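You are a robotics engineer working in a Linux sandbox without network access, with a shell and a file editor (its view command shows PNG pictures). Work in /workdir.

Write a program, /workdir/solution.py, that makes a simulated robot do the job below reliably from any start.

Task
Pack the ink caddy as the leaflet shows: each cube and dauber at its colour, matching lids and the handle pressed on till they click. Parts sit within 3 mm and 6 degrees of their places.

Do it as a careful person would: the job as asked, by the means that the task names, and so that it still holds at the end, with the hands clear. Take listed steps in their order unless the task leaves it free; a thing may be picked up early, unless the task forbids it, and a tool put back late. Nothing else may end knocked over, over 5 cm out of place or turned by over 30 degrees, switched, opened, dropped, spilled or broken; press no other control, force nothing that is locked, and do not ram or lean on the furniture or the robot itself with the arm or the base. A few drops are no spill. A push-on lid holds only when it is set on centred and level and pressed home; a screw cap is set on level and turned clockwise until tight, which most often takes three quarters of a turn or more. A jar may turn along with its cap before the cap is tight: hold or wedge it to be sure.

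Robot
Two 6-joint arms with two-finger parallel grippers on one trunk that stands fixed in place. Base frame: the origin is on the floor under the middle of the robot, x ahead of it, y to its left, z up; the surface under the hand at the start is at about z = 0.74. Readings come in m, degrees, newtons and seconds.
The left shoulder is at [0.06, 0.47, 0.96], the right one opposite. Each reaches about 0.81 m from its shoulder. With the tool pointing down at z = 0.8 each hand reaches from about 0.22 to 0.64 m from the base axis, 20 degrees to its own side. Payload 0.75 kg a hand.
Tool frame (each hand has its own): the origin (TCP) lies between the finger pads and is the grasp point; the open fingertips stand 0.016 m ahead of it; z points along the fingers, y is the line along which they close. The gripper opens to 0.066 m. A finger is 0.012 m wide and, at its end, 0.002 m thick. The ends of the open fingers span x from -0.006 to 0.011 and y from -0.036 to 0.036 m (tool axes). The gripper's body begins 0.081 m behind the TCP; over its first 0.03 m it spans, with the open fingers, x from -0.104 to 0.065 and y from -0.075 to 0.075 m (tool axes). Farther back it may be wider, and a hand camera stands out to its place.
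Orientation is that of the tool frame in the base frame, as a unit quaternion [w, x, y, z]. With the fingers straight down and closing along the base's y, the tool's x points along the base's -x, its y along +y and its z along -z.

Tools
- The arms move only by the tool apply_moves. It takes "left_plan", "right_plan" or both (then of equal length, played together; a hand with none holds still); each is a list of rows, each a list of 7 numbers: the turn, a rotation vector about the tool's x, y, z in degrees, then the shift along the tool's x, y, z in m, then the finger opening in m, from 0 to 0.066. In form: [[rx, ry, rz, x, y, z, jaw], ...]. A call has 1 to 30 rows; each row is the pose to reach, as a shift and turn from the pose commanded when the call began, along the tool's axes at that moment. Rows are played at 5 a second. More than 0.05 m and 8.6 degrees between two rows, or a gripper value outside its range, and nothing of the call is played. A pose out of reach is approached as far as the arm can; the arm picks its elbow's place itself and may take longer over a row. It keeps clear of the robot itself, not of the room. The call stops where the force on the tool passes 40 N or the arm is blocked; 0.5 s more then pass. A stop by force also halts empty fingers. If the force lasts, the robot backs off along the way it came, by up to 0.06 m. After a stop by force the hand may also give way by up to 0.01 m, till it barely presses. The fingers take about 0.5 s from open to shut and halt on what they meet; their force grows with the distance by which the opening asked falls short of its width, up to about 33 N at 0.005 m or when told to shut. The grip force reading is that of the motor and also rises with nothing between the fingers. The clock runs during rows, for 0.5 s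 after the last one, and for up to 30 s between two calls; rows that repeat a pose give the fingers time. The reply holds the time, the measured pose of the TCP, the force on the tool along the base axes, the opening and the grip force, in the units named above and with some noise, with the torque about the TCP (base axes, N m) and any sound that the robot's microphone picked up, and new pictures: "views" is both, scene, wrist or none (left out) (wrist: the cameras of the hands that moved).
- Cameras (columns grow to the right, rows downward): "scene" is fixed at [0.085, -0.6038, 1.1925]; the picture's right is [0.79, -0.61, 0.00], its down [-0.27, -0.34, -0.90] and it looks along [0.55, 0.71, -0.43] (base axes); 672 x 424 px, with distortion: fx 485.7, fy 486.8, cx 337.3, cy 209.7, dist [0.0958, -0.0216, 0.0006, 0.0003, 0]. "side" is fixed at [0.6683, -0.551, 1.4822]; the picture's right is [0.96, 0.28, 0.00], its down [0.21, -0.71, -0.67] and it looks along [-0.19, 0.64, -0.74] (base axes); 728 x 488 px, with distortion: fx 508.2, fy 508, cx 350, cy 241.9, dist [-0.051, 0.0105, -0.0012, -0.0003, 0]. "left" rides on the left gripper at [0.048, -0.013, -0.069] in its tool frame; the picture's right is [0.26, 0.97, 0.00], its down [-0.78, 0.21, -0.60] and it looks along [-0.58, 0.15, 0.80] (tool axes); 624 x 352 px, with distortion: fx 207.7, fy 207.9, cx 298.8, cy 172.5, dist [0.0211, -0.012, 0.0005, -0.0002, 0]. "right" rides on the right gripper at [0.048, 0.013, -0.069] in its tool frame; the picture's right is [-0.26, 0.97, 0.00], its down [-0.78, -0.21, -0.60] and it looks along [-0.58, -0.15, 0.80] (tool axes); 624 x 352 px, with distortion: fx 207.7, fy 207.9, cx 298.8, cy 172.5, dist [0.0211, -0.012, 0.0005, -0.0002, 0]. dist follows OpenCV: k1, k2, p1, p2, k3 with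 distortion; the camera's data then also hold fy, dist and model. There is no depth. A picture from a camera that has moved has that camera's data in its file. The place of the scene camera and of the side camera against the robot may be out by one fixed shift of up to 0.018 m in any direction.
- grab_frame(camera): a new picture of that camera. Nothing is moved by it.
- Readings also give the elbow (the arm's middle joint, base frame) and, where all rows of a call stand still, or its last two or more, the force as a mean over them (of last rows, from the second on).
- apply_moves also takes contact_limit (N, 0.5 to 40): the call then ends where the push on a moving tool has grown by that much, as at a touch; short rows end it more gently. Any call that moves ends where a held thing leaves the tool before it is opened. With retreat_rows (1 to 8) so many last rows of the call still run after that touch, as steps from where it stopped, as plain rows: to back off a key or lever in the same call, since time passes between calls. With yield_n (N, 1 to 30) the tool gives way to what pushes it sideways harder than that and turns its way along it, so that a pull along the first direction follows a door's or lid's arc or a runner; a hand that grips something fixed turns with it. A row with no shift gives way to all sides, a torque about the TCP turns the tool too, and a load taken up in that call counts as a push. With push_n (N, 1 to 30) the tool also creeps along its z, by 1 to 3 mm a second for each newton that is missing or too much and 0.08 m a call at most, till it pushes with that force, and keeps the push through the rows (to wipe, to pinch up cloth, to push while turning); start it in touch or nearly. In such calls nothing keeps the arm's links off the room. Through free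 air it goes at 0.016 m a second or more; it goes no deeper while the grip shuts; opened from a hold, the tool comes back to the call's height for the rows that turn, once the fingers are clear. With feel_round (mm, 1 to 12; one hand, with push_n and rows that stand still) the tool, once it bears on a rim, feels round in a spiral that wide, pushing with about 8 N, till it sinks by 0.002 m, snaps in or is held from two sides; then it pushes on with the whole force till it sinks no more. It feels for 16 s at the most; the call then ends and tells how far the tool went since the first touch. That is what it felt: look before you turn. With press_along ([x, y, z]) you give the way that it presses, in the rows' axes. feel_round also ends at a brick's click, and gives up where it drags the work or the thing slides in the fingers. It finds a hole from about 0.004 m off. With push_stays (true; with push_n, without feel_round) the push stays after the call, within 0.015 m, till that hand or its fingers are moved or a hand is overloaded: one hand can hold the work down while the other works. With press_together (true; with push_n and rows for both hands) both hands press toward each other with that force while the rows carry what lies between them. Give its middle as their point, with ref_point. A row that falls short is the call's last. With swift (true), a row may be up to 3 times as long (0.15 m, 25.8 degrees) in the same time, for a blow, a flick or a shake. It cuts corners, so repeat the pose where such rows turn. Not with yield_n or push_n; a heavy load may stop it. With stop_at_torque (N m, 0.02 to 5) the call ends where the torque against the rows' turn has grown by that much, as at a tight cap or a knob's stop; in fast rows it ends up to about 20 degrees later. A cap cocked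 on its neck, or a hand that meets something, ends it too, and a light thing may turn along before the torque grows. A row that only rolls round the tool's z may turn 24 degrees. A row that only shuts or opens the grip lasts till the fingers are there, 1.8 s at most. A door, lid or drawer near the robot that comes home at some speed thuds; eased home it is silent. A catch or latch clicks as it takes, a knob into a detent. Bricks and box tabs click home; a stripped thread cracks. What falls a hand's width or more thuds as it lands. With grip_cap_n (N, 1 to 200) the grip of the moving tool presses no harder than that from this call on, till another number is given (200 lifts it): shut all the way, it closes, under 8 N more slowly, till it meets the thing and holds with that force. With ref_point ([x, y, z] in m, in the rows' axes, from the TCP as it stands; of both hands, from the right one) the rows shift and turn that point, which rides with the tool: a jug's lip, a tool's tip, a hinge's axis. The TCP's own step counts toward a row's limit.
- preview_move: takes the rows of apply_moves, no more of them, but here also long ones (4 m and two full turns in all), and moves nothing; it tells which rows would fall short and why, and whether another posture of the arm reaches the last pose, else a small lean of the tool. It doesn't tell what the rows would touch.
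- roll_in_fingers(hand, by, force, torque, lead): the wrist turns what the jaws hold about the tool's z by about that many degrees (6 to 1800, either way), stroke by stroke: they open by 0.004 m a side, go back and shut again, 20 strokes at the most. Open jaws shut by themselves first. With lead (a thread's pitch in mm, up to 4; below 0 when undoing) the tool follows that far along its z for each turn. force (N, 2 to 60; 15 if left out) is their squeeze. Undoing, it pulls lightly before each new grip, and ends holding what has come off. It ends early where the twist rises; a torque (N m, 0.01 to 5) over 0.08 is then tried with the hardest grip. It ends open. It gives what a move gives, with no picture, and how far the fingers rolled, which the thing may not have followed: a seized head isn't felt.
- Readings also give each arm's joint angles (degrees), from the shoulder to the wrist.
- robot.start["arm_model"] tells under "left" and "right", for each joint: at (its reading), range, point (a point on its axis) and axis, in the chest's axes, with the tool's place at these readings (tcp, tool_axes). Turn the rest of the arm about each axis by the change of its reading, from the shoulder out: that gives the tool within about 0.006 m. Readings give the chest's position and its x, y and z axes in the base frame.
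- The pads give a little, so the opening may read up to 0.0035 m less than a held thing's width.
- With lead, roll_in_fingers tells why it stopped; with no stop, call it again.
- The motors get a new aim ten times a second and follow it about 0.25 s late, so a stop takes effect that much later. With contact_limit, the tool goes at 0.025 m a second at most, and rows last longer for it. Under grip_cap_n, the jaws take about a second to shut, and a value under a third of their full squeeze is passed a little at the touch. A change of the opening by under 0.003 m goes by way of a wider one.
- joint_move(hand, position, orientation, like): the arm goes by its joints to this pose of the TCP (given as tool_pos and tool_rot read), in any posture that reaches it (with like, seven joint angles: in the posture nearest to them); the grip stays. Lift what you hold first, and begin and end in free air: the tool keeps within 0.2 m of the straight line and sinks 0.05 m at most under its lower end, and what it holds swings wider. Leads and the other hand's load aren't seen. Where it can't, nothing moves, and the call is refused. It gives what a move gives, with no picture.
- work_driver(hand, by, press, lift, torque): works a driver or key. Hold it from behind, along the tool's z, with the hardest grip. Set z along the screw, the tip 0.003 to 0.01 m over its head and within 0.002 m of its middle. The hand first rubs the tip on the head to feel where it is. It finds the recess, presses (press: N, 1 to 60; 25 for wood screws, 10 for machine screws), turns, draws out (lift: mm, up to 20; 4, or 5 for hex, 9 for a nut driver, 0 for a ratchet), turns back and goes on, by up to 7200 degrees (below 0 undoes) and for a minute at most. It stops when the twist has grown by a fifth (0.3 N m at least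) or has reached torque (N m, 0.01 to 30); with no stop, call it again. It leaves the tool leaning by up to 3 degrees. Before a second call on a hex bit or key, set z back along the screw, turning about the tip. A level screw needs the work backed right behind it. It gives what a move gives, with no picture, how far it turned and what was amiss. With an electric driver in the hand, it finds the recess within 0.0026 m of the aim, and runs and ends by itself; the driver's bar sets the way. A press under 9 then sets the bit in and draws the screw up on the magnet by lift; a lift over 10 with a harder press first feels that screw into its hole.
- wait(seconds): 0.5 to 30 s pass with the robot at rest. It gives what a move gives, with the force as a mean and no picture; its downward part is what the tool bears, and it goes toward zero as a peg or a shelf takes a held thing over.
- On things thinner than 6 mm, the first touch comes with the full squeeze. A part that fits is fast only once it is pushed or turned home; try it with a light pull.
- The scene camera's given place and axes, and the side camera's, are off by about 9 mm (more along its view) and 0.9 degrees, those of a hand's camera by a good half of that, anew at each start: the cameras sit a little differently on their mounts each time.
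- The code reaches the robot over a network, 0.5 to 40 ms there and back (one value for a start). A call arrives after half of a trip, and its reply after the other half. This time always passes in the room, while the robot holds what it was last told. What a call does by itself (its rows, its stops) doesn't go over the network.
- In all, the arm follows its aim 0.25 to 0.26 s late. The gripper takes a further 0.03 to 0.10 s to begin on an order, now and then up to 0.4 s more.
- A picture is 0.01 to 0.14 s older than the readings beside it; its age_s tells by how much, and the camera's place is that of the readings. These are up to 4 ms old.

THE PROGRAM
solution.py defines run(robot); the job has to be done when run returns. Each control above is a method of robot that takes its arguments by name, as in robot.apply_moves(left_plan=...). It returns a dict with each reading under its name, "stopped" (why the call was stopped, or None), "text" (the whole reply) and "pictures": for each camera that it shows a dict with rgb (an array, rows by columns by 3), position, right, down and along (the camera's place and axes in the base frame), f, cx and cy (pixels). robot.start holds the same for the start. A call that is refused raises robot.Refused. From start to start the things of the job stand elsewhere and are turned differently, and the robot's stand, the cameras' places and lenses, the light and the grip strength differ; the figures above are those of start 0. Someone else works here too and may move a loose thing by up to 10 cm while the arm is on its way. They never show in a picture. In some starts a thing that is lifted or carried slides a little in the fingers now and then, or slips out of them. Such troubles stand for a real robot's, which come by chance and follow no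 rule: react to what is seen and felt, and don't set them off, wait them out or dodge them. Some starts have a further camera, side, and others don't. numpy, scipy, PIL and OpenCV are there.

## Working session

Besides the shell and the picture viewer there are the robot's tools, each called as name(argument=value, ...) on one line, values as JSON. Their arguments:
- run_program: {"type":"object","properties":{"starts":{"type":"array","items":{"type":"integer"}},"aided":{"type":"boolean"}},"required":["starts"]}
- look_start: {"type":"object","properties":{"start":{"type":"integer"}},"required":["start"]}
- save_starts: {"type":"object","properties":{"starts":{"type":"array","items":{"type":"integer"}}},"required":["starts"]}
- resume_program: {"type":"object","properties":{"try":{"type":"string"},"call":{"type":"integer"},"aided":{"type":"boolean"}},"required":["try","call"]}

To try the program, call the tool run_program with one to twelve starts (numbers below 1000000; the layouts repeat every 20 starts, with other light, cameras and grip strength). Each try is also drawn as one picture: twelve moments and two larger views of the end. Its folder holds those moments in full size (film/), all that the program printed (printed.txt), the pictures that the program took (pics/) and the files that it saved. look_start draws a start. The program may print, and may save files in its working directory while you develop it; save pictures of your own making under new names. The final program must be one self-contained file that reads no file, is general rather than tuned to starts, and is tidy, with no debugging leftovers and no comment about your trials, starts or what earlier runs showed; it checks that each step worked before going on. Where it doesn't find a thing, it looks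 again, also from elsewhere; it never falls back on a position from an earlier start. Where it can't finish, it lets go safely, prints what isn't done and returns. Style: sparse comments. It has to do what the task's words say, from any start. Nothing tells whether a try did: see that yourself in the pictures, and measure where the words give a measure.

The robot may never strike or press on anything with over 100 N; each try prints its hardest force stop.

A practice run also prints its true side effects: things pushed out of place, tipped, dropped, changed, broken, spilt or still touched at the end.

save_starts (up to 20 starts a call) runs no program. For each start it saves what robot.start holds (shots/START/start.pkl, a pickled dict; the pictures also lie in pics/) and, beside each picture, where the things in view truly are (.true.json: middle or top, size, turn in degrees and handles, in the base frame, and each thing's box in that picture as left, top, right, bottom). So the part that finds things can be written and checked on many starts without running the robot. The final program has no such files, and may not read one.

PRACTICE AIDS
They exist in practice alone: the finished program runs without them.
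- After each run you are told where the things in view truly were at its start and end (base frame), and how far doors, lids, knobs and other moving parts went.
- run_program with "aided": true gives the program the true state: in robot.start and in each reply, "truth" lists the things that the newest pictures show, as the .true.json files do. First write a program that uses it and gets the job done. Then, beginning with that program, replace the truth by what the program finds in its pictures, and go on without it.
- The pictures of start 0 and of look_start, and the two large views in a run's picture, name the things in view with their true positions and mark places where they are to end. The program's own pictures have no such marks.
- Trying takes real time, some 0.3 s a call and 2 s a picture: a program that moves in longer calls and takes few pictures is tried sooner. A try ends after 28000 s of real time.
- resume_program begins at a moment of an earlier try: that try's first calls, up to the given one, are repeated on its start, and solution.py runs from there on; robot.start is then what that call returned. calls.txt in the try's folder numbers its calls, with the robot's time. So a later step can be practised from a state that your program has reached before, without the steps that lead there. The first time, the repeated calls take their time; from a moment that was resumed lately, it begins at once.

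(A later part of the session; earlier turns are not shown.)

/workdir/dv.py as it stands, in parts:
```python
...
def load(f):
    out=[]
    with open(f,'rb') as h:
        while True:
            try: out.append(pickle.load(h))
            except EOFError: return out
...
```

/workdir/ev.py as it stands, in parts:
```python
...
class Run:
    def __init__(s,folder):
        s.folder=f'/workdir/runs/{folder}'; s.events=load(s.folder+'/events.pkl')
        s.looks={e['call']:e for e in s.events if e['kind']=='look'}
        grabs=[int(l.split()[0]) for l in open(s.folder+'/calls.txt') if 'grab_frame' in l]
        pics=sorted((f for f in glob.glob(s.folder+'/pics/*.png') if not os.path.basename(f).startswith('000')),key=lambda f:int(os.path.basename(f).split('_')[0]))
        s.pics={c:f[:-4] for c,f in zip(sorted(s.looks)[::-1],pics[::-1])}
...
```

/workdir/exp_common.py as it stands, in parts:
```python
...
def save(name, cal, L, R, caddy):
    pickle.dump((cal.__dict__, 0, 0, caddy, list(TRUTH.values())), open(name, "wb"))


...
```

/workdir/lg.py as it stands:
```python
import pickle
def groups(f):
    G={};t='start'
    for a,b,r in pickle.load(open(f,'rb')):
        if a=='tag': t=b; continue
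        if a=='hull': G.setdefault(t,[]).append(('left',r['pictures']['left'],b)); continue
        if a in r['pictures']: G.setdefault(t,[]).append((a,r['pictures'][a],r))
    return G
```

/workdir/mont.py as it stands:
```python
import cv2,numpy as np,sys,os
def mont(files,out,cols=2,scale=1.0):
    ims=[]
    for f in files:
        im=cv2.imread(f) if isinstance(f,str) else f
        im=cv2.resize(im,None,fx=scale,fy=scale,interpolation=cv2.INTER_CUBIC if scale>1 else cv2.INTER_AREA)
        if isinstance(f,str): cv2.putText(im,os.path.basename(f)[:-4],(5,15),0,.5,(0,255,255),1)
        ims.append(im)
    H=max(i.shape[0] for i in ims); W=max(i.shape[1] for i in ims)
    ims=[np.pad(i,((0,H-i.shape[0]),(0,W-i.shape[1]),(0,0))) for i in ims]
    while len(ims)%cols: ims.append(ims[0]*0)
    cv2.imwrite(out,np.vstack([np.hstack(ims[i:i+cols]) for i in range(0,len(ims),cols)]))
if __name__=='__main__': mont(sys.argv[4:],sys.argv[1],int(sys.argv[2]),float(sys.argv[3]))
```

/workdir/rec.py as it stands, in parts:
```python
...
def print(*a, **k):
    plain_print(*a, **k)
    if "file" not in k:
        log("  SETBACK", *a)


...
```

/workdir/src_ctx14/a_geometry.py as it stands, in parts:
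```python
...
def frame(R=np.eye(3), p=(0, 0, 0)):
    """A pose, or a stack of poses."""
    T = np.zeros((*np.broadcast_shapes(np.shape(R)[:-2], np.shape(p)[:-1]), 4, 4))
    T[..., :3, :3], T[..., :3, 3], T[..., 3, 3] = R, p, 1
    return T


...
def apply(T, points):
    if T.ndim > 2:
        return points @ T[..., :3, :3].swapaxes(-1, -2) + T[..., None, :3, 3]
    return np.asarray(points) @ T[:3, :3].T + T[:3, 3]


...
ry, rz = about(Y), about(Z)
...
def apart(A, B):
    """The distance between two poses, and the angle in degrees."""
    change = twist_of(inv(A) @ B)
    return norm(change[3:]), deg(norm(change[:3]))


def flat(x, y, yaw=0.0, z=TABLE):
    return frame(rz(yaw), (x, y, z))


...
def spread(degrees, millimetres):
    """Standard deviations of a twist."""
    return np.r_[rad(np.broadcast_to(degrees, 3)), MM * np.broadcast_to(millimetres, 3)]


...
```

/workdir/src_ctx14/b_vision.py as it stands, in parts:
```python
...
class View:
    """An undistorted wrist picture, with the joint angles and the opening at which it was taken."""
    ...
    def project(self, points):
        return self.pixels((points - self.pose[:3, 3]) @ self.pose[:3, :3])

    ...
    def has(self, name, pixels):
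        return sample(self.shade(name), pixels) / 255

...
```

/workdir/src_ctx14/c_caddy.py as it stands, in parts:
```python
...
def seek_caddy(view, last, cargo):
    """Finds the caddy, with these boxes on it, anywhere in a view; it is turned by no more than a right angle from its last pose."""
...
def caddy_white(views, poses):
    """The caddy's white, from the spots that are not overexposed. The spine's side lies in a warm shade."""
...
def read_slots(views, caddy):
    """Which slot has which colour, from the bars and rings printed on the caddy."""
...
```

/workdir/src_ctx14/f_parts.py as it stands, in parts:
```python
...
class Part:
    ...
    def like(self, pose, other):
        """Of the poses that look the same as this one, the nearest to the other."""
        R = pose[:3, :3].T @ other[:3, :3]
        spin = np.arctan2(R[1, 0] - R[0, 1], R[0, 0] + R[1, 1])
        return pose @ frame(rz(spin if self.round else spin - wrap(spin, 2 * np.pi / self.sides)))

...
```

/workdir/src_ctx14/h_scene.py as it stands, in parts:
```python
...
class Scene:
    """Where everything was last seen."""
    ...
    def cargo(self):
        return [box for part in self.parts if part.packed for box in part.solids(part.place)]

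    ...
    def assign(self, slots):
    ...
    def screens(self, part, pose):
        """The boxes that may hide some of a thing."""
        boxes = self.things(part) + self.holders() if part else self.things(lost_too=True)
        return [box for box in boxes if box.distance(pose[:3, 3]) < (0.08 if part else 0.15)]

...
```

run_program(starts=[112,113,114,115,116,117,118,119,120,121,122,123])

```text
start 112: the program ran to its end; ended at 969 s after 522 calls; force stops 0; side effects: none; picture: runs/037_start112/film.png
truly, at the start (base frame, m): weighted ink caddy middle [0.507, 0.059, 0.756], turned -106.0 degrees; red ink cube middle [0.416, 0.411, 0.754], turned 11.0 degrees; red dauber middle [0.63, 0.534, 0.764], turned -67.0 degrees; orange ink cube middle [0.534, 0.402, 0.759], turned -90.0 degrees; orange dauber middle [0.635, 0.285, 0.764], turned 164.0 degrees; yellow ink cube middle [0.326, 0.207, 0.75], turned 28.0 degrees; yellow dauber middle [0.598, 0.35, 0.773], turned -90.0 degrees; green ink cube middle [0.534, 0.258, 0.759], turned -90.0 degrees; green dauber middle [0.598, 0.23, 0.773], turned -90.0 degrees; blue ink cube middle [0.551, 0.321, 0.759], turned 90.0 degrees; blue dauber middle [0.697, 0.375, 0.764], turned 55.0 degrees; purple ink cube middle [0.396, 0.512, 0.75], turned -87.0 degrees; purple dauber middle [0.644, 0.38, 0.764], turned -34.0 degrees; red lid middle [0.498, -0.359, 0.751], turned -180.0 degrees; orange lid middle [0.304, -0.331, 0.745], turned 128.0 degrees; yellow lid middle [0.515, -0.154, 0.754], turned -88.0 degrees
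truly, at the end (base frame, m): weighted ink caddy middle [0.341, 0.021, 0.756], turned -109.0 degrees; red ink cube middle [0.407, 0.058, 0.764], turned -19.0 degrees; red dauber middle [0.374, 0.069, 0.784], turned -100.0 degrees; orange ink cube middle [0.39, 0.004, 0.764], turned -109.0 degrees; orange dauber middle [0.355, 0.017, 0.784], turned 144.0 degrees; yellow ink cube middle [0.371, -0.049, 0.764], turned -19.0 degrees; yellow dauber middle [0.337, -0.037, 0.784], turned -125.0 degrees; green ink cube middle [0.312, 0.091, 0.764], turned -109.0 degrees; green dauber middle [0.345, 0.079, 0.784], turned -79.0 degrees; blue ink cube middle [0.293, 0.038, 0.764], turned 71.0 degrees; blue dauber middle [0.327, 0.025, 0.784], turned 51.0 degrees; purple ink cube middle [0.275, -0.016, 0.764], turned -109.0 degrees; purple dauber middle [0.309, -0.028, 0.784], turned -53.0 degrees; red lid middle [0.407, 0.058, 0.773], turned -19.0 degrees; orange lid middle [0.39, 0.004, 0.774], turned 71.0 degrees; yellow lid middle [0.371, -0.049, 0.774], turned -109.0 degrees
red cube, the caddy is not where it was
The caddy is packed.

start 113: the program ran to its end; ended at 1008 s after 557 calls; force stops 0; side effects: none; picture: runs/037_start113/film.png
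truly, at the start (base frame, m): weighted ink caddy middle [0.494, 0.052, 0.756], turned -93.0 degrees; red ink cube middle [0.451, 0.292, 0.759], turned 178.0 degrees; red dauber middle [0.701, 0.383, 0.764], turned 68.0 degrees; orange ink cube middle [0.534, 0.402, 0.759], turned -90.0 degrees; orange dauber middle [0.659, 0.118, 0.764], turned -139.0 degrees; yellow ink cube middle [0.41, 0.198, 0.75], turned -100.0 degrees; yellow dauber middle [0.722, 0.341, 0.764], turned 115.0 degrees; green ink cube middle [0.548, 0.19, 0.756], turned -167.0 degrees; green dauber middle [0.662, 0.272, 0.748], turned 88.0 degrees; blue ink cube middle [0.534, 0.33, 0.759], turned -90.0 degrees; blue dauber middle [0.659, 0.476, 0.764], turned -70.0 degrees; purple ink cube middle [0.426, 0.381, 0.756], turned -166.0 degrees; purple dauber middle [0.598, 0.31, 0.773], turned -90.0 degrees; red lid middle [0.523, -0.364, 0.751], turned -150.0 degrees; orange lid middle [0.328, -0.302, 0.745], turned -53.0 degrees; yellow lid middle [0.544, -0.105, 0.754], turned -30.0 degrees
truly, at the end (base frame, m): weighted ink caddy middle [0.325, 0.041, 0.756], turned -92.0 degrees; red ink cube middle [0.377, 0.096, 0.764], turned 178.0 degrees; red dauber middle [0.342, 0.097, 0.784], turned 51.0 degrees; orange ink cube middle [0.375, 0.039, 0.764], turned -92.0 degrees; orange dauber middle [0.339, 0.041, 0.784], turned -112.0 degrees; yellow ink cube middle [0.375, -0.016, 0.764], turned -92.0 degrees; yellow dauber middle [0.337, -0.015, 0.784], turned 113.0 degrees; green ink cube middle [0.275, 0.099, 0.764], turned -92.0 degrees; green dauber middle [0.312, 0.098, 0.784], turned -62.0 degrees; blue ink cube middle [0.274, 0.042, 0.764], turned -92.0 degrees; blue dauber middle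 [0.309, 0.041, 0.784], turned -73.0 degrees; purple ink cube middle [0.271, -0.014, 0.764], turned 178.0 degrees; purple dauber middle [0.308, -0.014, 0.784], turned -78.0 degrees; red lid middle [0.377, 0.096, 0.774], turned -2.0 degrees; orange lid middle [0.375, 0.039, 0.774], turned -2.0 degrees; yellow lid middle [0.375, -0.016, 0.774], turned -2.0 degrees
red cube, things are not as they were last seen
purple lid, the right arm was stopped: out of reach
The caddy is packed.

start 114: the program ran to its end; ended at 891 s after 490 calls; force stops 0; side effects: none; picture: runs/037_start114/film.png
truly, at the start (base frame, m): weighted ink caddy middle [0.505, 0.051, 0.756], turned -81.0 degrees; red ink cube middle [0.4, 0.278, 0.75], turned -37.0 degrees; red dauber middle [0.654, 0.448, 0.764], turned 153.0 degrees; orange ink cube middle [0.531, 0.444, 0.759], turned 178.0 degrees; orange dauber middle [0.617, 0.189, 0.764], turned -123.0 degrees; yellow ink cube middle [0.466, 0.244, 0.759], turned 126.0 degrees; yellow dauber middle [0.598, 0.35, 0.773], turned -90.0 degrees; green ink cube middle [0.534, 0.258, 0.759], turned -90.0 degrees; green dauber middle [0.55, 0.202, 0.773], turned 147.0 degrees; blue ink cube middle [0.534, 0.33, 0.759], turned -90.0 degrees; blue dauber middle [0.593, 0.485, 0.748], turned 1.0 degrees; purple ink cube middle [0.422, 0.419, 0.756], turned -44.0 degrees; purple dauber middle [0.657, 0.311, 0.764], turned -138.0 degrees; red lid middle [0.482, -0.328, 0.754], turned -9.0 degrees; orange lid middle [0.442, -0.275, 0.754], turned 97.0 degrees; yellow lid middle [0.508, -0.101, 0.754], turned -173.0 degrees
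truly, at the end (base frame, m): weighted ink caddy middle [0.326, 0.027, 0.756], turned -81.0 degrees; red ink cube middle [0.367, 0.091, 0.764], turned 9.0 degrees; red dauber middle [0.331, 0.085, 0.784], turned 102.0 degrees; orange ink cube middle [0.376, 0.034, 0.764], turned -171.0 degrees; orange dauber middle [0.34, 0.029, 0.784], turned -146.0 degrees; yellow ink cube middle [0.385, -0.021, 0.764], turned -171.0 degrees; yellow dauber middle [0.349, -0.026, 0.784], turned -126.0 degrees; green ink cube middle [0.266, 0.074, 0.764], turned -81.0 degrees; green dauber middle [0.301, 0.08, 0.784], turned 171.0 degrees; blue ink cube middle [0.275, 0.019, 0.764], turned -81.0 degrees; blue dauber middle [0.31, 0.025, 0.784], turned -166.0 degrees; purple ink cube middle [0.285, -0.037, 0.764], turned 9.0 degrees; purple dauber middle [0.319, -0.03, 0.784], turned -129.0 degrees; red lid middle [0.367, 0.091, 0.774], turned -81.0 degrees; orange lid middle [0.376, 0.034, 0.774], turned 99.0 degrees; yellow lid middle [0.385, -0.021, 0.774], turned -171.0 degrees
red cube, the caddy is not where it was
The caddy is packed.

start 115: the program ran to its end; ended at 896 s after 504 calls; force stops 0; side effects: none; picture: runs/037_start115/film.png
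truly, at the start (base frame, m): weighted ink caddy middle [0.518, 0.014, 0.756], turned -95.0 degrees; red ink cube middle [0.449, 0.278, 0.759], turned -77.0 degrees; red dauber middle [0.502, 0.479, 0.764], turned -48.0 degrees; orange ink cube middle [0.406, 0.444, 0.75], turned 153.0 degrees; orange dauber middle [0.598, 0.22, 0.773], turned -90.0 degrees; yellow ink cube middle [0.47, 0.208, 0.759], turned -90.0 degrees; yellow dauber middle [0.657, 0.372, 0.764], turned 134.0 degrees; green ink cube middle [0.534, 0.208, 0.759], turned -90.0 degrees; green dauber middle [0.65, 0.241, 0.764], turned 176.0 degrees; blue ink cube middle [0.506, 0.295, 0.759], turned -111.0 degrees; blue dauber middle [0.721, 0.308, 0.764], turned -36.0 degrees; purple ink cube middle [0.455, 0.356, 0.759], turned -94.0 degrees; purple dauber middle [0.56, 0.257, 0.773], turned -153.0 degrees; red lid middle [0.584, -0.352, 0.754], turned 2.0 degrees; orange lid middle [0.473, -0.347, 0.754], turned 84.0 degrees; yellow lid middle [0.513, -0.182, 0.754], turned 132.0 degrees
truly, at the end (base frame, m): weighted ink caddy middle [0.323, 0.026, 0.756], turned -94.0 degrees; red ink cube middle [0.378, 0.078, 0.764], turned -94.0 degrees; red dauber middle [0.341, 0.081, 0.784], turned -82.0 degrees; orange ink cube middle [0.374, 0.023, 0.764], turned 176.0 degrees; orange dauber middle [0.338, 0.025, 0.784], turned -124.0 degrees; yellow ink cube middle [0.37, -0.034, 0.764], turned -94.0 degrees; yellow dauber middle [0.333, -0.03, 0.784], turned 86.0 degrees; green ink cube middle [0.276, 0.085, 0.764], turned -4.0 degrees; green dauber middle [0.311, 0.084, 0.784], turned -174.0 degrees; blue ink cube middle [0.273, 0.029, 0.764], turned -94.0 degrees; blue dauber middle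 [0.308, 0.028, 0.784], turned -25.0 degrees; purple ink cube middle [0.268, -0.026, 0.764], turned -94.0 degrees; purple dauber middle [0.304, -0.029, 0.784], turned -142.0 degrees; red lid middle [0.379, 0.078, 0.773], turned 87.0 degrees; orange lid middle [0.374, 0.023, 0.774], turned 85.0 degrees; yellow lid middle [0.37, -0.034, 0.774], turned 86.0 degrees
The caddy is packed.

start 116: the program ran to its end; ended at 880 s after 492 calls; force stops 0; side effects: none; picture: runs/037_start116/film.png
truly, at the start (base frame, m): weighted ink caddy middle [0.512, 0.047, 0.756], turned -92.0 degrees; red ink cube middle [0.41, 0.306, 0.75], turned 60.0 degrees; red dauber middle [0.553, 0.449, 0.773], turned -57.0 degrees; orange ink cube middle [0.537, 0.383, 0.759], turned -17.0 degrees; orange dauber middle [0.652, 0.228, 0.764], turned -57.0 degrees; yellow ink cube middle [0.445, 0.236, 0.759], turned -56.0 degrees; yellow dauber middle [0.657, 0.331, 0.764], turned 173.0 degrees; green ink cube middle [0.536, 0.239, 0.759], turned 129.0 degrees; green dauber middle [0.598, 0.23, 0.773], turned -90.0 degrees; blue ink cube middle [0.534, 0.33, 0.759], turned -90.0 degrees; blue dauber middle [0.652, 0.436, 0.764], turned -156.0 degrees; purple ink cube middle [0.345, 0.26, 0.75], turned 136.0 degrees; purple dauber middle [0.654, 0.291, 0.764], turned -98.0 degrees; red lid middle [0.548, -0.335, 0.754], turned -134.0 degrees; orange lid middle [0.473, -0.349, 0.754], turned -83.0 degrees; yellow lid middle [0.516, -0.162, 0.754], turned -133.0 degrees
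truly, at the end (base frame, m): weighted ink caddy middle [0.335, 0.039, 0.756], turned -90.0 degrees; red ink cube middle [0.385, 0.096, 0.764], turned 90.0 degrees; red dauber middle [0.349, 0.095, 0.784], turned -88.0 degrees; orange ink cube middle [0.386, 0.04, 0.764], turned -90.0 degrees; orange dauber middle [0.35, 0.039, 0.784], turned -73.0 degrees; yellow ink cube middle [0.386, -0.017, 0.764], turned 0.0 degrees; yellow dauber middle [0.351, -0.017, 0.784], turned 159.0 degrees; green ink cube middle [0.284, 0.095, 0.764], turned -180.0 degrees; green dauber middle [0.319, 0.096, 0.784], turned -61.0 degrees; blue ink cube middle [0.283, 0.039, 0.764], turned -90.0 degrees; blue dauber middle [0.319, 0.04, 0.784], turned -156.0 degrees; purple ink cube middle [0.284, -0.018, 0.764], turned -180.0 degrees; purple dauber middle [0.319, -0.017, 0.784], turned -82.0 degrees; red lid middle [0.385, 0.096, 0.774], turned -90.0 degrees; orange lid middle [0.386, 0.04, 0.774], turned -90.0 degrees; yellow lid middle [0.386, -0.017, 0.774], turned 180.0 degrees
red cube, things are not as they were last seen
The caddy is packed.

start 117: the program ran to its end; ended at 1002 s after 548 calls; force stops 0; side effects: none; picture: runs/037_start117/film.png
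truly, at the start (base frame, m): weighted ink caddy middle [0.518, 0.055, 0.756], turned -90.0 degrees; red ink cube middle [0.412, 0.296, 0.75], turned 168.0 degrees; red dauber middle [0.65, 0.393, 0.764], turned -87.0 degrees; orange ink cube middle [0.547, 0.407, 0.759], turned -16.0 degrees; orange dauber middle [0.598, 0.27, 0.773], turned -90.0 degrees; yellow ink cube middle [0.47, 0.258, 0.759], turned -90.0 degrees; yellow dauber middle [0.598, 0.35, 0.773], turned -90.0 degrees; green ink cube middle [0.541, 0.212, 0.759], turned -58.0 degrees; green dauber middle [0.608, 0.175, 0.748], turned -169.0 degrees; blue ink cube middle [0.534, 0.33, 0.759], turned -90.0 degrees; blue dauber middle [0.61, 0.484, 0.764], turned 116.0 degrees; purple ink cube middle [0.466, 0.45, 0.759], turned -38.0 degrees; purple dauber middle [0.656, 0.327, 0.764], turned 170.0 degrees; red lid middle [0.553, -0.277, 0.754], turned 102.0 degrees; orange lid middle [0.466, -0.33, 0.754], turned 67.0 degrees; yellow lid middle [0.504, -0.078, 0.751], turned -75.0 degrees
truly, at the end (base frame, m): weighted ink caddy middle [0.325, 0.037, 0.756], turned -89.0 degrees; red ink cube middle [0.374, 0.095, 0.764], turned -179.0 degrees; red dauber middle [0.338, 0.093, 0.784], turned -129.0 degrees; orange ink cube middle [0.376, 0.038, 0.764], turned 1.0 degrees; orange dauber middle [0.339, 0.037, 0.784], turned -134.0 degrees; yellow ink cube middle [0.377, -0.018, 0.764], turned -89.0 degrees; yellow dauber middle [0.341, -0.018, 0.784], turned -133.0 degrees; green ink cube middle [0.273, 0.091, 0.764], turned 2.0 degrees; green dauber middle [0.308, 0.093, 0.784], turned 97.0 degrees; blue ink cube middle [0.274, 0.036, 0.764], turned -88.0 degrees; blue dauber middle [0.309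, 0.037, 0.784], turned 119.0 degrees; purple ink cube middle [0.275, -0.02, 0.764], turned 2.0 degrees; purple dauber middle [0.31, -0.019, 0.784], turned -172.0 degrees; red lid middle [0.374, 0.095, 0.774], turned -179.0 degrees; orange lid middle [0.376, 0.038, 0.774], turned 91.0 degrees; yellow lid middle [0.377, -0.018, 0.774], turned -89.0 degrees
The caddy is packed.

start 118: the program ran to its end; ended at 906 s after 505 calls; force stops 0; side effects: none; picture: runs/037_start118/film.png
truly, at the start (base frame, m): weighted ink caddy middle [0.497, 0.048, 0.756], turned -85.0 degrees; red ink cube middle [0.478, 0.291, 0.759], turned -137.0 degrees; red dauber middle [0.659, 0.431, 0.764], turned -156.0 degrees; orange ink cube middle [0.513, 0.411, 0.759], turned -161.0 degrees; orange dauber middle [0.598, 0.27, 0.773], turned -90.0 degrees; yellow ink cube middle [0.326, 0.227, 0.75], turned -23.0 degrees; yellow dauber middle [0.575, 0.318, 0.773], turned -118.0 degrees; green ink cube middle [0.534, 0.258, 0.759], turned -90.0 degrees; green dauber middle [0.649, 0.194, 0.764], turned 40.0 degrees; blue ink cube middle [0.534, 0.33, 0.759], turned -90.0 degrees; blue dauber middle [0.571, 0.527, 0.764], turned 94.0 degrees; purple ink cube middle [0.44, 0.44, 0.759], turned 90.0 degrees; purple dauber middle [0.652, 0.346, 0.764], turned 145.0 degrees; red lid middle [0.56, -0.311, 0.754], turned -138.0 degrees; orange lid middle [0.422, -0.314, 0.745], turned -70.0 degrees; yellow lid middle [0.541, -0.135, 0.754], turned -89.0 degrees
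truly, at the end (base frame, m): weighted ink caddy middle [0.325, 0.044, 0.756], turned -85.0 degrees; red ink cube middle [0.371, 0.105, 0.764], turned -85.0 degrees; red dauber middle [0.335, 0.102, 0.784], turned 166.0 degrees; orange ink cube middle [0.376, 0.048, 0.764], turned -175.0 degrees; orange dauber middle [0.34, 0.045, 0.784], turned -115.0 degrees; yellow ink cube middle [0.381, -0.007, 0.764], turned 5.0 degrees; yellow dauber middle [0.345, -0.01, 0.784], turned -156.0 degrees; green ink cube middle [0.269, 0.096, 0.764], turned -84.0 degrees; green dauber middle [0.304, 0.099, 0.784], turned 61.0 degrees; blue ink cube middle [0.275, 0.039, 0.764], turned -85.0 degrees; blue dauber middle [0.311, 0.043, 0.784], turned 100.0 degrees; purple ink cube middle [0.279, -0.017, 0.764], turned 96.0 degrees; purple dauber middle [0.315, -0.013, 0.784], turned 151.0 degrees; red lid middle [0.371, 0.105, 0.774], turned -85.0 degrees; orange lid middle [0.376, 0.048, 0.774], turned -85.0 degrees; yellow lid middle [0.381, -0.007, 0.774], turned -85.0 degrees
The caddy is packed.

start 119: the program ran to its end; ended at 1034 s after 553 calls; force stops 0; side effects: none; picture: runs/037_start119/film.png
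truly, at the start (base frame, m): weighted ink caddy middle [0.502, 0.064, 0.756], turned -95.0 degrees; red ink cube middle [0.459, 0.333, 0.759], turned -155.0 degrees; red dauber middle [0.573, 0.385, 0.773], turned 56.0 degrees; orange ink cube middle [0.524, 0.382, 0.759], turned 70.0 degrees; orange dauber middle [0.581, 0.177, 0.756], turned 35.0 degrees; yellow ink cube middle [0.357, 0.234, 0.75], turned 157.0 degrees; yellow dauber middle [0.598, 0.35, 0.773], turned -90.0 degrees; green ink cube middle [0.534, 0.258, 0.759], turned -90.0 degrees; green dauber middle [0.654, 0.238, 0.748], turned -86.0 degrees; blue ink cube middle [0.534, 0.33, 0.759], turned -90.0 degrees; blue dauber middle [0.767, 0.334, 0.764], turned 75.0 degrees; purple ink cube middle [0.463, 0.457, 0.759], turned -1.0 degrees; purple dauber middle [0.598, 0.31, 0.773], turned -90.0 degrees; red lid middle [0.521, -0.34, 0.754], turned -18.0 degrees; orange lid middle [0.468, -0.33, 0.754], turned 7.0 degrees; yellow lid middle [0.525, -0.172, 0.754], turned 171.0 degrees
truly, at the end (base frame, m): weighted ink caddy middle [0.337, 0.03, 0.756], turned -89.0 degrees; red ink cube middle [0.387, 0.086, 0.764], turned -179.0 degrees; red dauber middle [0.35, 0.087, 0.784], turned 27.0 degrees; orange ink cube middle [0.388, 0.03, 0.764], turned 90.0 degrees; orange dauber middle [0.352, 0.03, 0.784], turned 10.0 degrees; yellow ink cube middle [0.39, -0.025, 0.764], turned -179.0 degrees; yellow dauber middle [0.353, -0.026, 0.784], turned -104.0 degrees; green ink cube middle [0.286, 0.085, 0.764], turned -89.0 degrees; green dauber middle [0.321, 0.086, 0.784], turned 76.0 degrees; blue ink cube middle [0.287, 0.029, 0.764], turned -89.0 degrees; blue dauber middle [0.322, 0.029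, 0.784], turned -13.0 degrees; purple ink cube middle [0.288, -0.027, 0.764], turned 1.0 degrees; purple dauber middle [0.323, -0.026, 0.784], turned -74.0 degrees; red lid middle [0.387, 0.086, 0.774], turned 1.0 degrees; orange lid middle [0.388, 0.03, 0.774], turned 1.0 degrees; yellow lid middle [0.39, -0.025, 0.774], turned -179.0 degrees
orange dauber, things are not as they were last seen
The caddy is packed.

start 120: the program ran to its end; ended at 1071 s after 576 calls; force stops 0; side effects: none; picture: runs/037_start120/film.png
truly, at the start (base frame, m): weighted ink caddy middle [0.518, 0.055, 0.756], turned -90.0 degrees; red ink cube middle [0.41, 0.31, 0.755], turned 129.0 degrees; red dauber middle [0.763, 0.341, 0.764], turned -71.0 degrees; orange ink cube middle [0.523, 0.382, 0.759], turned -88.0 degrees; orange dauber middle [0.59, 0.271, 0.773], turned -88.0 degrees; yellow ink cube middle [0.454, 0.207, 0.759], turned -1.0 degrees; yellow dauber middle [0.588, 0.351, 0.773], turned -88.0 degrees; green ink cube middle [0.493, 0.267, 0.759], turned -20.0 degrees; green dauber middle [0.643, 0.206, 0.753], turned 134.0 degrees; blue ink cube middle [0.524, 0.33, 0.759], turned -88.0 degrees; blue dauber middle [0.604, 0.504, 0.764], turned 123.0 degrees; purple ink cube middle [0.408, 0.457, 0.756], turned 43.0 degrees; purple dauber middle [0.639, 0.35, 0.748], turned -84.0 degrees; red lid middle [0.515, -0.271, 0.754], turned 75.0 degrees; orange lid middle [0.428, -0.295, 0.752], turned -80.0 degrees; yellow lid middle [0.578, -0.083, 0.752], turned -153.0 degrees
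truly, at the end (base frame, m): weighted ink caddy middle [0.323, 0.024, 0.756], turned -85.0 degrees; red ink cube middle [0.37, 0.084, 0.764], turned -175.0 degrees; red dauber middle [0.333, 0.081, 0.784], turned 9.0 degrees; orange ink cube middle [0.373, 0.028, 0.764], turned 5.0 degrees; orange dauber middle [0.337, 0.026, 0.784], turned -128.0 degrees; yellow ink cube middle [0.377, -0.027, 0.764], turned 5.0 degrees; yellow dauber middle [0.342, -0.03, 0.784], turned -128.0 degrees; green ink cube middle [0.267, 0.075, 0.764], turned 5.0 degrees; green dauber middle [0.302, 0.08, 0.784], turned -102.0 degrees; blue ink cube middle [0.272, 0.021, 0.764], turned -85.0 degrees; blue dauber middle [0.308, 0.024, 0.784], turned 128.0 degrees; purple ink cube middle [0.277, -0.035, 0.764], turned 95.0 degrees; purple dauber middle [0.312, -0.033, 0.784], turned 127.0 degrees; red lid middle [0.37, 0.084, 0.774], turned 94.0 degrees; orange lid middle [0.373, 0.028, 0.774], turned 95.0 degrees; yellow lid middle [0.377, -0.027, 0.774], turned -175.0 degrees
The caddy is packed.

start 121: the program ran to its end; ended at 1078 s after 585 calls; force stops 0; side effects: none; picture: runs/037_start121/film.png
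truly, at the start (base frame, m): weighted ink caddy middle [0.544, 0.035, 0.756], turned 175.0 degrees; red ink cube middle [0.468, 0.312, 0.759], turned -90.0 degrees; red dauber middle [0.607, 0.466, 0.748], turned 1.0 degrees; orange ink cube middle [0.531, 0.416, 0.759], turned 114.0 degrees; orange dauber middle [0.596, 0.252, 0.773], turned -90.0 degrees; yellow ink cube middle [0.504, 0.176, 0.757], turned -166.0 degrees; yellow dauber middle [0.596, 0.332, 0.773], turned -90.0 degrees; green ink cube middle [0.532, 0.24, 0.759], turned -90.0 degrees; green dauber middle [0.651, 0.28, 0.764], turned 127.0 degrees; blue ink cube middle [0.529, 0.3, 0.759], turned -103.0 degrees; blue dauber middle [0.691, 0.37, 0.764], turned 116.0 degrees; purple ink cube middle [0.423, 0.42, 0.756], turned 17.0 degrees; purple dauber middle [0.73, 0.312, 0.764], turned -131.0 degrees; red lid middle [0.557, -0.31, 0.754], turned -94.0 degrees; orange lid middle [0.28, -0.251, 0.745], turned 109.0 degrees; yellow lid middle [0.571, -0.137, 0.754], turned -23.0 degrees
truly, at the end (base frame, m): weighted ink caddy middle [0.325, 0.013, 0.756], turned 174.0 degrees; red ink cube middle [0.375, -0.044, 0.764], turned 174.0 degrees; red dauber middle [0.379, -0.007, 0.784], turned -78.0 degrees; orange ink cube middle [0.32, -0.037, 0.764], turned -5.0 degrees; orange dauber middle [0.323, -0.002, 0.784], turned -140.0 degrees; yellow ink cube middle [0.264, -0.032, 0.764], turned -96.0 degrees; yellow dauber middle [0.268, 0.004, 0.784], turned -140.0 degrees; green ink cube middle [0.385, 0.058, 0.764], turned 174.0 degrees; green dauber middle [0.382, 0.023, 0.784], turned 44.0 degrees; blue ink cube middle [0.33, 0.064, 0.764], turned 175.0 degrees; blue dauber middle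 [0.326, 0.029, 0.784], turned 66.0 degrees; purple ink cube middle [0.274, 0.07, 0.764], turned -95.0 degrees; purple dauber middle [0.271, 0.033, 0.784], turned 149.0 degrees; red lid middle [0.375, -0.044, 0.774], turned -5.0 degrees; orange lid middle [0.32, -0.037, 0.774], turned 175.0 degrees; yellow lid middle [0.264, -0.032, 0.774], turned 84.0 degrees
yellow cube, the left arm was stopped: out of reach
yellow cube, the left arm was stopped: out of reach
The caddy is packed.

start 122: the program ran to its end; ended at 1001 s after 542 calls; force stops 0; side effects: none; picture: runs/037_start122/film.png
truly, at the start (base frame, m): weighted ink caddy middle [0.519, 0.04, 0.756], turned -86.0 degrees; red ink cube middle [0.442, 0.333, 0.759], turned 67.0 degrees; red dauber middle [0.657, 0.41, 0.764], turned 117.0 degrees; orange ink cube middle [0.499, 0.436, 0.759], turned 75.0 degrees; orange dauber middle [0.583, 0.176, 0.748], turned 180.0 degrees; yellow ink cube middle [0.426, 0.256, 0.756], turned -179.0 degrees; yellow dauber middle [0.572, 0.358, 0.773], turned 10.0 degrees; green ink cube middle [0.534, 0.258, 0.759], turned -90.0 degrees; green dauber middle [0.62, 0.207, 0.773], turned 100.0 degrees; blue ink cube middle [0.526, 0.359, 0.759], turned -74.0 degrees; blue dauber middle [0.598, 0.43, 0.773], turned -90.0 degrees; purple ink cube middle [0.416, 0.44, 0.754], turned -81.0 degrees; purple dauber middle [0.598, 0.31, 0.773], turned -90.0 degrees; red lid middle [0.546, -0.305, 0.754], turned -88.0 degrees; orange lid middle [0.45, -0.355, 0.753], turned 147.0 degrees; yellow lid middle [0.559, -0.127, 0.754], turned 40.0 degrees
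truly, at the end (base frame, m): weighted ink caddy middle [0.325, 0.007, 0.756], turned -83.0 degrees; red ink cube middle [0.37, 0.068, 0.764], turned 97.0 degrees; red dauber middle [0.333, 0.065, 0.784], turned 64.0 degrees; orange ink cube middle [0.376, 0.013, 0.764], turned 97.0 degrees; orange dauber middle [0.34, 0.008, 0.784], turned -77.0 degrees; yellow ink cube middle [0.382, -0.042, 0.764], turned 7.0 degrees; yellow dauber middle [0.346, -0.046, 0.784], turned -28.0 degrees; green ink cube middle [0.269, 0.057, 0.764], turned -83.0 degrees; green dauber middle [0.304, 0.062, 0.784], turned 122.0 degrees; blue ink cube middle [0.276, 0.001, 0.764], turned -83.0 degrees; blue dauber middle [0.31, 0.005, 0.784], turned -76.0 degrees; purple ink cube middle [0.281, -0.055, 0.764], turned -83.0 degrees; purple dauber middle [0.316, -0.05, 0.784], turned -86.0 degrees; red lid middle [0.37, 0.068, 0.774], turned -83.0 degrees; orange lid middle [0.376, 0.013, 0.774], turned -83.0 degrees; yellow lid middle [0.382, -0.042, 0.774], turned 7.0 degrees
purple dauber, things are not as they were last seen
The caddy is packed.

start 123: the program ran to its end; ended at 964 s after 527 calls; force stops 0; side effects: none; picture: runs/037_start123/film.png
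truly, at the start (base frame, m): weighted ink caddy middle [0.498, 0.048, 0.756], turned 171.0 degrees; red ink cube middle [0.412, 0.304, 0.75], turned 0.0 degrees; red dauber middle [0.598, 0.39, 0.773], turned -90.0 degrees; orange ink cube middle [0.553, 0.411, 0.759], turned -19.0 degrees; orange dauber middle [0.645, 0.211, 0.764], turned -17.0 degrees; yellow ink cube middle [0.41, 0.235, 0.75], turned -36.0 degrees; yellow dauber middle [0.659, 0.292, 0.764], turned 58.0 degrees; green ink cube middle [0.517, 0.222, 0.759], turned -104.0 degrees; green dauber middle [0.647, 0.254, 0.764], turned -5.0 degrees; blue ink cube middle [0.497, 0.347, 0.759], turned -46.0 degrees; blue dauber middle [0.653, 0.444, 0.748], turned -93.0 degrees; purple ink cube middle [0.411, 0.389, 0.75], turned -159.0 degrees; purple dauber middle [0.569, 0.324, 0.773], turned 124.0 degrees; red lid middle [0.534, -0.292, 0.754], turned -90.0 degrees; orange lid middle [0.49, -0.354, 0.753], turned -35.0 degrees; yellow lid middle [0.549, -0.128, 0.754], turned 139.0 degrees
truly, at the end (base frame, m): weighted ink caddy middle [0.33, 0.017, 0.756], turned 176.0 degrees; red ink cube middle [0.383, -0.038, 0.764], turned -94.0 degrees; red dauber middle [0.385, -0.001, 0.784], turned -139.0 degrees; orange ink cube middle [0.327, -0.035, 0.764], turned -94.0 degrees; orange dauber middle [0.329, 0.002, 0.784], turned -97.0 degrees; yellow ink cube middle [0.271, -0.031, 0.764], turned -94.0 degrees; yellow dauber middle [0.273, 0.006, 0.784], turned -8.0 degrees; green ink cube middle [0.39, 0.063, 0.764], turned 176.0 degrees; green dauber middle [0.387, 0.029, 0.784], turned -70.0 degrees; blue ink cube middle [0.333, 0.067, 0.764], turned -94.0 degrees; blue dauber middle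 [0.331, 0.033, 0.784], turned 117.0 degrees; purple ink cube middle [0.277, 0.071, 0.764], turned 86.0 degrees; purple dauber middle [0.275, 0.036, 0.784], turned 44.0 degrees; red lid middle [0.383, -0.038, 0.774], turned -4.0 degrees; orange lid middle [0.327, -0.035, 0.774], turned -4.0 degrees; yellow lid middle [0.271, -0.031, 0.774], turned -94.0 degrees
The caddy is packed.
```

```bash
cd /workdir; ls runs/037_start112; head -5 runs/037_start112/calls.txt | cut -c1-200; tail -3 runs/037_start112/calls.txt | cut -c1-200; grep -c snap runs/037_start112/*.txt; ls runs/037_start112/pics | tail -8; cat runs/037_start112/printed.txt | cut -c1-300
```

```text
calls.txt
film
film.png
pics
printed.txt
solution.py
1 0.8 s joint_move
2 1.6 s joint_move
3 3.7 s apply_moves
4 3.8 s grab_frame
5 8.5 s apply_moves
520 962.7 s apply_moves
521 962.7 s grab_frame
522 969.0 s apply_moves
runs/037_start112/calls.txt:0
runs/037_start112/printed.txt:0
562_left.json
562_left.png
563_right.json
563_right.png
573_right.json
573_right.png
576_right.json
576_right.png
red cube, the caddy is not where it was
The caddy is packed.
```

```bash
cd /workdir; cat > endv.py <<'E'
# endv.py RUN: the last wrist picture of each start (the final inspection), enlarged
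import glob,sys,os,numpy as np,cv2
from PIL import Image
ims=[]
for f in sorted(glob.glob(f'runs/{sys.argv[1]}_*'),key=lambda f:int(f.split('start')[1])):
    pics=sorted(glob.glob(f+'/pics/*.png'),key=lambda p:int(os.path.basename(p).split('_')[0]))
    im=np.array(Image.open(pics[-int(sys.argv[2]) if len(sys.argv)>2 else -1]).convert('RGB'))
    c=cv2.resize(im[20:230,160:460],None,fx=1.6,fy=1.6,interpolation=cv2.INTER_CUBIC); cv2.putText(c,f.split('start')[1],(3,18),0,.7,(0,255,255),2); ims.append(c)
while len(ims)%4: ims.append(ims[0]*0)
Image.fromarray(np.vstack([np.hstack(ims[k:k+4]) for k in range(0,len(ims),4)])).save('v/a.png')
E
python endv.py 037
```

```text
(no output)
```

View /workdir/v/a.png

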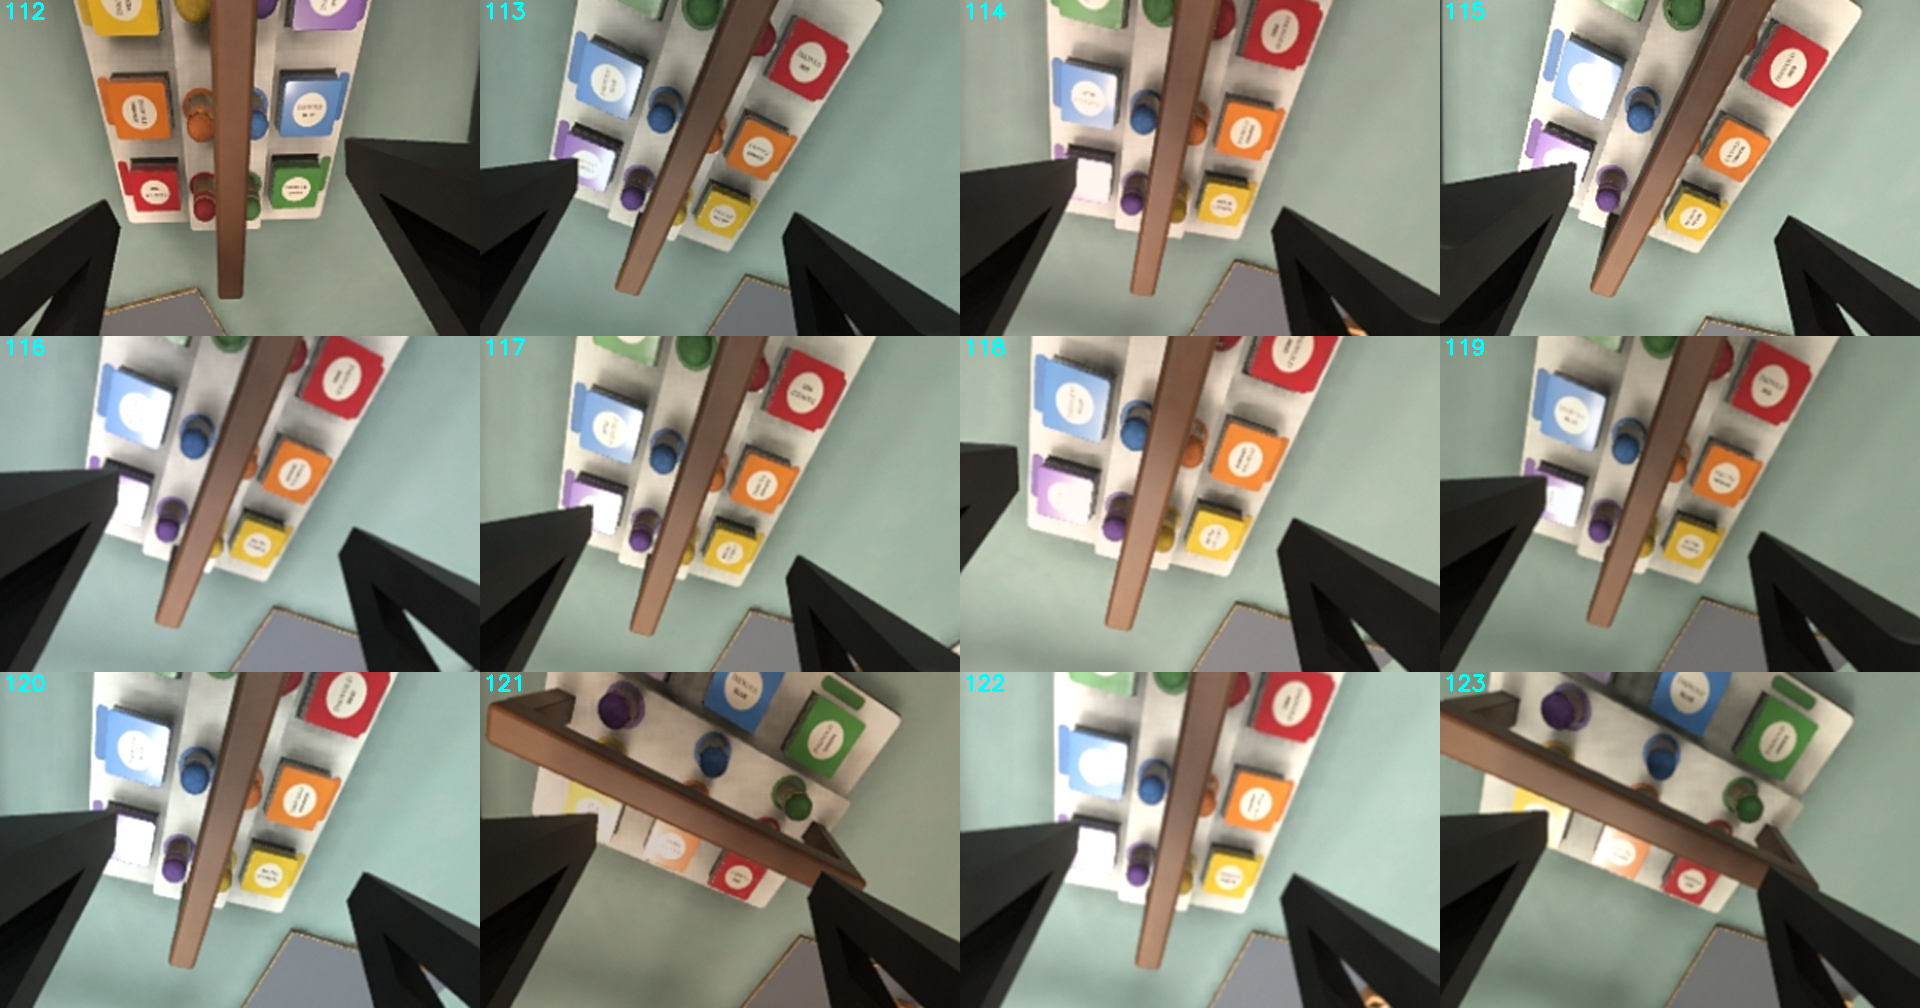

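```bash
cd /workdir; cat > endm.py <<'E'
# endm.py RUN: measures lids, daubers and handle against the caddy in the last wrist pictures (nominal camera place as first guess)
from dv import *
from PIL import Image
import os
slots=dict(red=(-1,1),orange=(0,1),yellow=(1,1),green=(-1,-1),blue=(0,-1),purple=(1,-1))
for f in sorted(glob.glob(f'runs/{sys.argv[1]}_*'),key=lambda f:int(f.split('start')[1])):
    pics=sorted(glob.glob(f+'/pics/*.png'),key=lambda p:int(os.path.basename(p).split('_')[0]))[-4:]
    sc=Scene(); sc.assign(slots); best={}
    for p in sc.parts: p.packed=True; p.lost=False
    for pic in pics:
        j=json.load(open(pic[:-4]+'.json')); j['rgb']=np.array(Image.open(pic).convert('RGB'))
        v=View(j,'left',None,.066); v.pose=frame(np.c_[j['right'],j['down'],j['along']],j['position'])
        fit=max((seek_caddy(v,flat(.33,.02,a),sc.cargo()) for a in (0,np.pi)),key=lambda f:f.count)
        if fit.share<.5: continue
        v.white=caddy_white([v],[fit.pose]); rd=read_slots([v],fit.pose); cad=fit.pose
        if sum(rd[c]==slots[c] for c in slots)<sum(rd[c]==(-slots[c][0],-slots[c][1]) for c in slots): cad=cad@frame(rz(np.pi))
        sc.caddy=cad
        for p in sc.parts: p.pose=cad@p.place
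        for p in sc.parts[6:]:
            goal=cad@p.place; ft=p.fit([v],goal,goal,spread(2.5,2),sc.screens(p,goal))
            col=np.mean(v.has(p.shade,v.project(apply(goal,p.skin[None][:,:3]))))
            if ft.count*col>best.get(str(p),(0,))[0]: best[str(p)]=(ft.count*col,ft.share,*apart(goal,p.like(ft.pose,goal)))
    B=np.array([best.get(str(p),(0,0,1,99)) for p in sc.parts[6:]])
    print(f.split('start')[1],'lids mm',B[:6,2]*1e3,'deg max %.1f'%B[:6,3].max(),'share min %.2f'%B[:6,1].min(),'| daubers max %.1f mm %.1f deg'%(B[6:12,2].max()*1e3,B[6:12,3].max()),'| handle %.1f mm %.1f deg share %.2f'%(B[12,2]*1e3,B[12,3],B[12,1]))
E
OMP_NUM_THREADS=1 python endm.py 037; cat w5.py | head -60
```

```text
112 lids mm [0.43 0.45 0.65 0.64 0.55 0.83] deg max 0.8 share min 0.72 | daubers max 1.1 mm 0.9 deg | handle 2.5 mm 0.9 deg share 0.40
113 lids mm [1000. 1000. 1000. 1000. 1000. 1000.] deg max 99.0 share min 0.00 | daubers max 1000.0 mm 99.0 deg | handle 1000.0 mm 99.0 deg share 0.00
114 lids mm [0.17 0.73 0.86 0.58 0.31 0.85] deg max 0.9 share min 0.84 | daubers max 1000.0 mm 99.0 deg | handle 0.7 mm 0.1 deg share 0.63
115 lids mm [1000. 1000. 1000. 1000. 1000. 1000.] deg max 99.0 share min 0.00 | daubers max 1000.0 mm 99.0 deg | handle 1000.0 mm 99.0 deg share 0.00
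116 lids mm [1000. 1000. 1000. 1000. 1000. 1000.] deg max 99.0 share min 0.00 | daubers max 1000.0 mm 99.0 deg | handle 1000.0 mm 99.0 deg share 0.00
117 lids mm [1000. 1000. 1000. 1000. 1000. 1000.] deg max 99.0 share min 0.00 | daubers max 1000.0 mm 99.0 deg | handle 1000.0 mm 99.0 deg share 0.00
118 lids mm [0.67 0.99 0.13 0.93 0.53 1.16] deg max 0.8 share min 0.38 | daubers max 1000.0 mm 99.0 deg | handle 0.7 mm 0.1 deg share 0.61
119 lids mm [1000. 1000. 1000. 1000. 1000. 1000.] deg max 99.0 share min 0.00 | daubers max 1000.0 mm 99.0 deg | handle 1000.0 mm 99.0 deg share 0.00
120 lids mm [1000. 1000. 1000. 1000. 1000. 1000.] deg max 99.0 share min 0.00 | daubers max 1000.0 mm 99.0 deg | handle 1000.0 mm 99.0 deg share 0.00
121 lids mm [0.95 1.44 1.07 0.63 0.71 0.88] deg max 1.4 share min 0.76 | daubers max 1000.0 mm 99.0 deg | handle 0.5 mm 0.1 deg share 0.74
122 lids mm [0.91 0.67 0.08 0.41 0.89 0.7 ] deg max 1.0 share min 0.84 | daubers max 1000.0 mm 99.0 deg | handle 0.6 mm 0.0 deg share 0.62
123 lids mm [1000. 1000. 1000. 1000. 1000. 1000.] deg max 99.0 share min 0.00 | daubers max 1000.0 mm 99.0 deg | handle 1000.0 mm 99.0 deg share 0.00
exec(open('sv.py').read())
def w2(s):
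    c,caddy,leaf,mats,parts=pickle.load(open(f'v/w2_{s}.pkl','rb'))
    cal=Calibration(); cal.__dict__.update(c); sc=Scene(); sc.caddy,sc.leaflet=caddy,leaf
    for h in mats: sc.mats[h].pose=mats[h]
    for p,(a,b,c) in zip(sc.parts,parts): p.pose,p.place,p.lost=a,b,c
    return cal,sc
lean = lambda T: deg(np.arctan2(-T[2, 0], -T[2, 2]))
if __name__=='__main__':
 for s in map(int,sys.argv[1:]):
    cal,sc=w2(s); pl=Planner(sc,cal); t0=time.time(); out=[]
    for it in range(4):
        hook,pull,poses=pl.haul(); lane=[CADDY_BOXES[0].placed(p) for p in poses[2:]]; again=False
        for part in sc.parts:
            if not part.lost and min(b.distance(apply(part.pose,part.hull)).min() for b in lane)<.012:
                m=pl.plan(part,lane); out.append(f'ASIDE {part} {m and m.hand}')
                if m: part.pose=m.target; again=True; break
        if not again: break
    rim=apply(shift(z=5*MM),square_edges(np.zeros(3),.1,.082,DARK,9)[:,:3])
    hk=pl.hooking(apply(sc.caddy,hook),pull)
    print(s,'yaw',round(deg(yaw_of(sc.caddy))),'->',round(deg(yaw_of(poses[-1]))),poses[-1][:2,3]*1e3,'matgap',round(gaps(sc.floors(),apply(poses,rim)).min()*1e3),hk[0],round(hk[1]),hk[2])
    sc.put_caddy(poses[-1])
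    for step in sc.steps:
        for part in step:
            if part.lost: continue
            txt=[]
            for k in range(6):
                m=pl.plan(part)
                if m is None: txt.append('NONE'); break
                g=part.grasps[m.pitch]
                txt.append(f'{m.hand[0]}{lean(m.source@g):.0f}/{lean(m.target@g):.0f}'+('n' if m.opening<part.width+.01 else ''))
                part.pose=m.target
                if m.packs: part.packed=True; break
            if len(txt)>1 or txt[0]=='NONE' or 'n' in txt[0] or max(lean(m.source@g),lean(m.target@g))>31 or lean(m.target@g)<0 or part is sc.handle: out.append(f'{str(part)[:3]}{str(part).split()[-1][0].upper()}:'+' '.join(txt))
    T=pl.lookout('left',m.target@g); 
    print('    ',round(time.time()-t0),'s',' | '.join(out),'obs',T[:3,3]*1e3)
```

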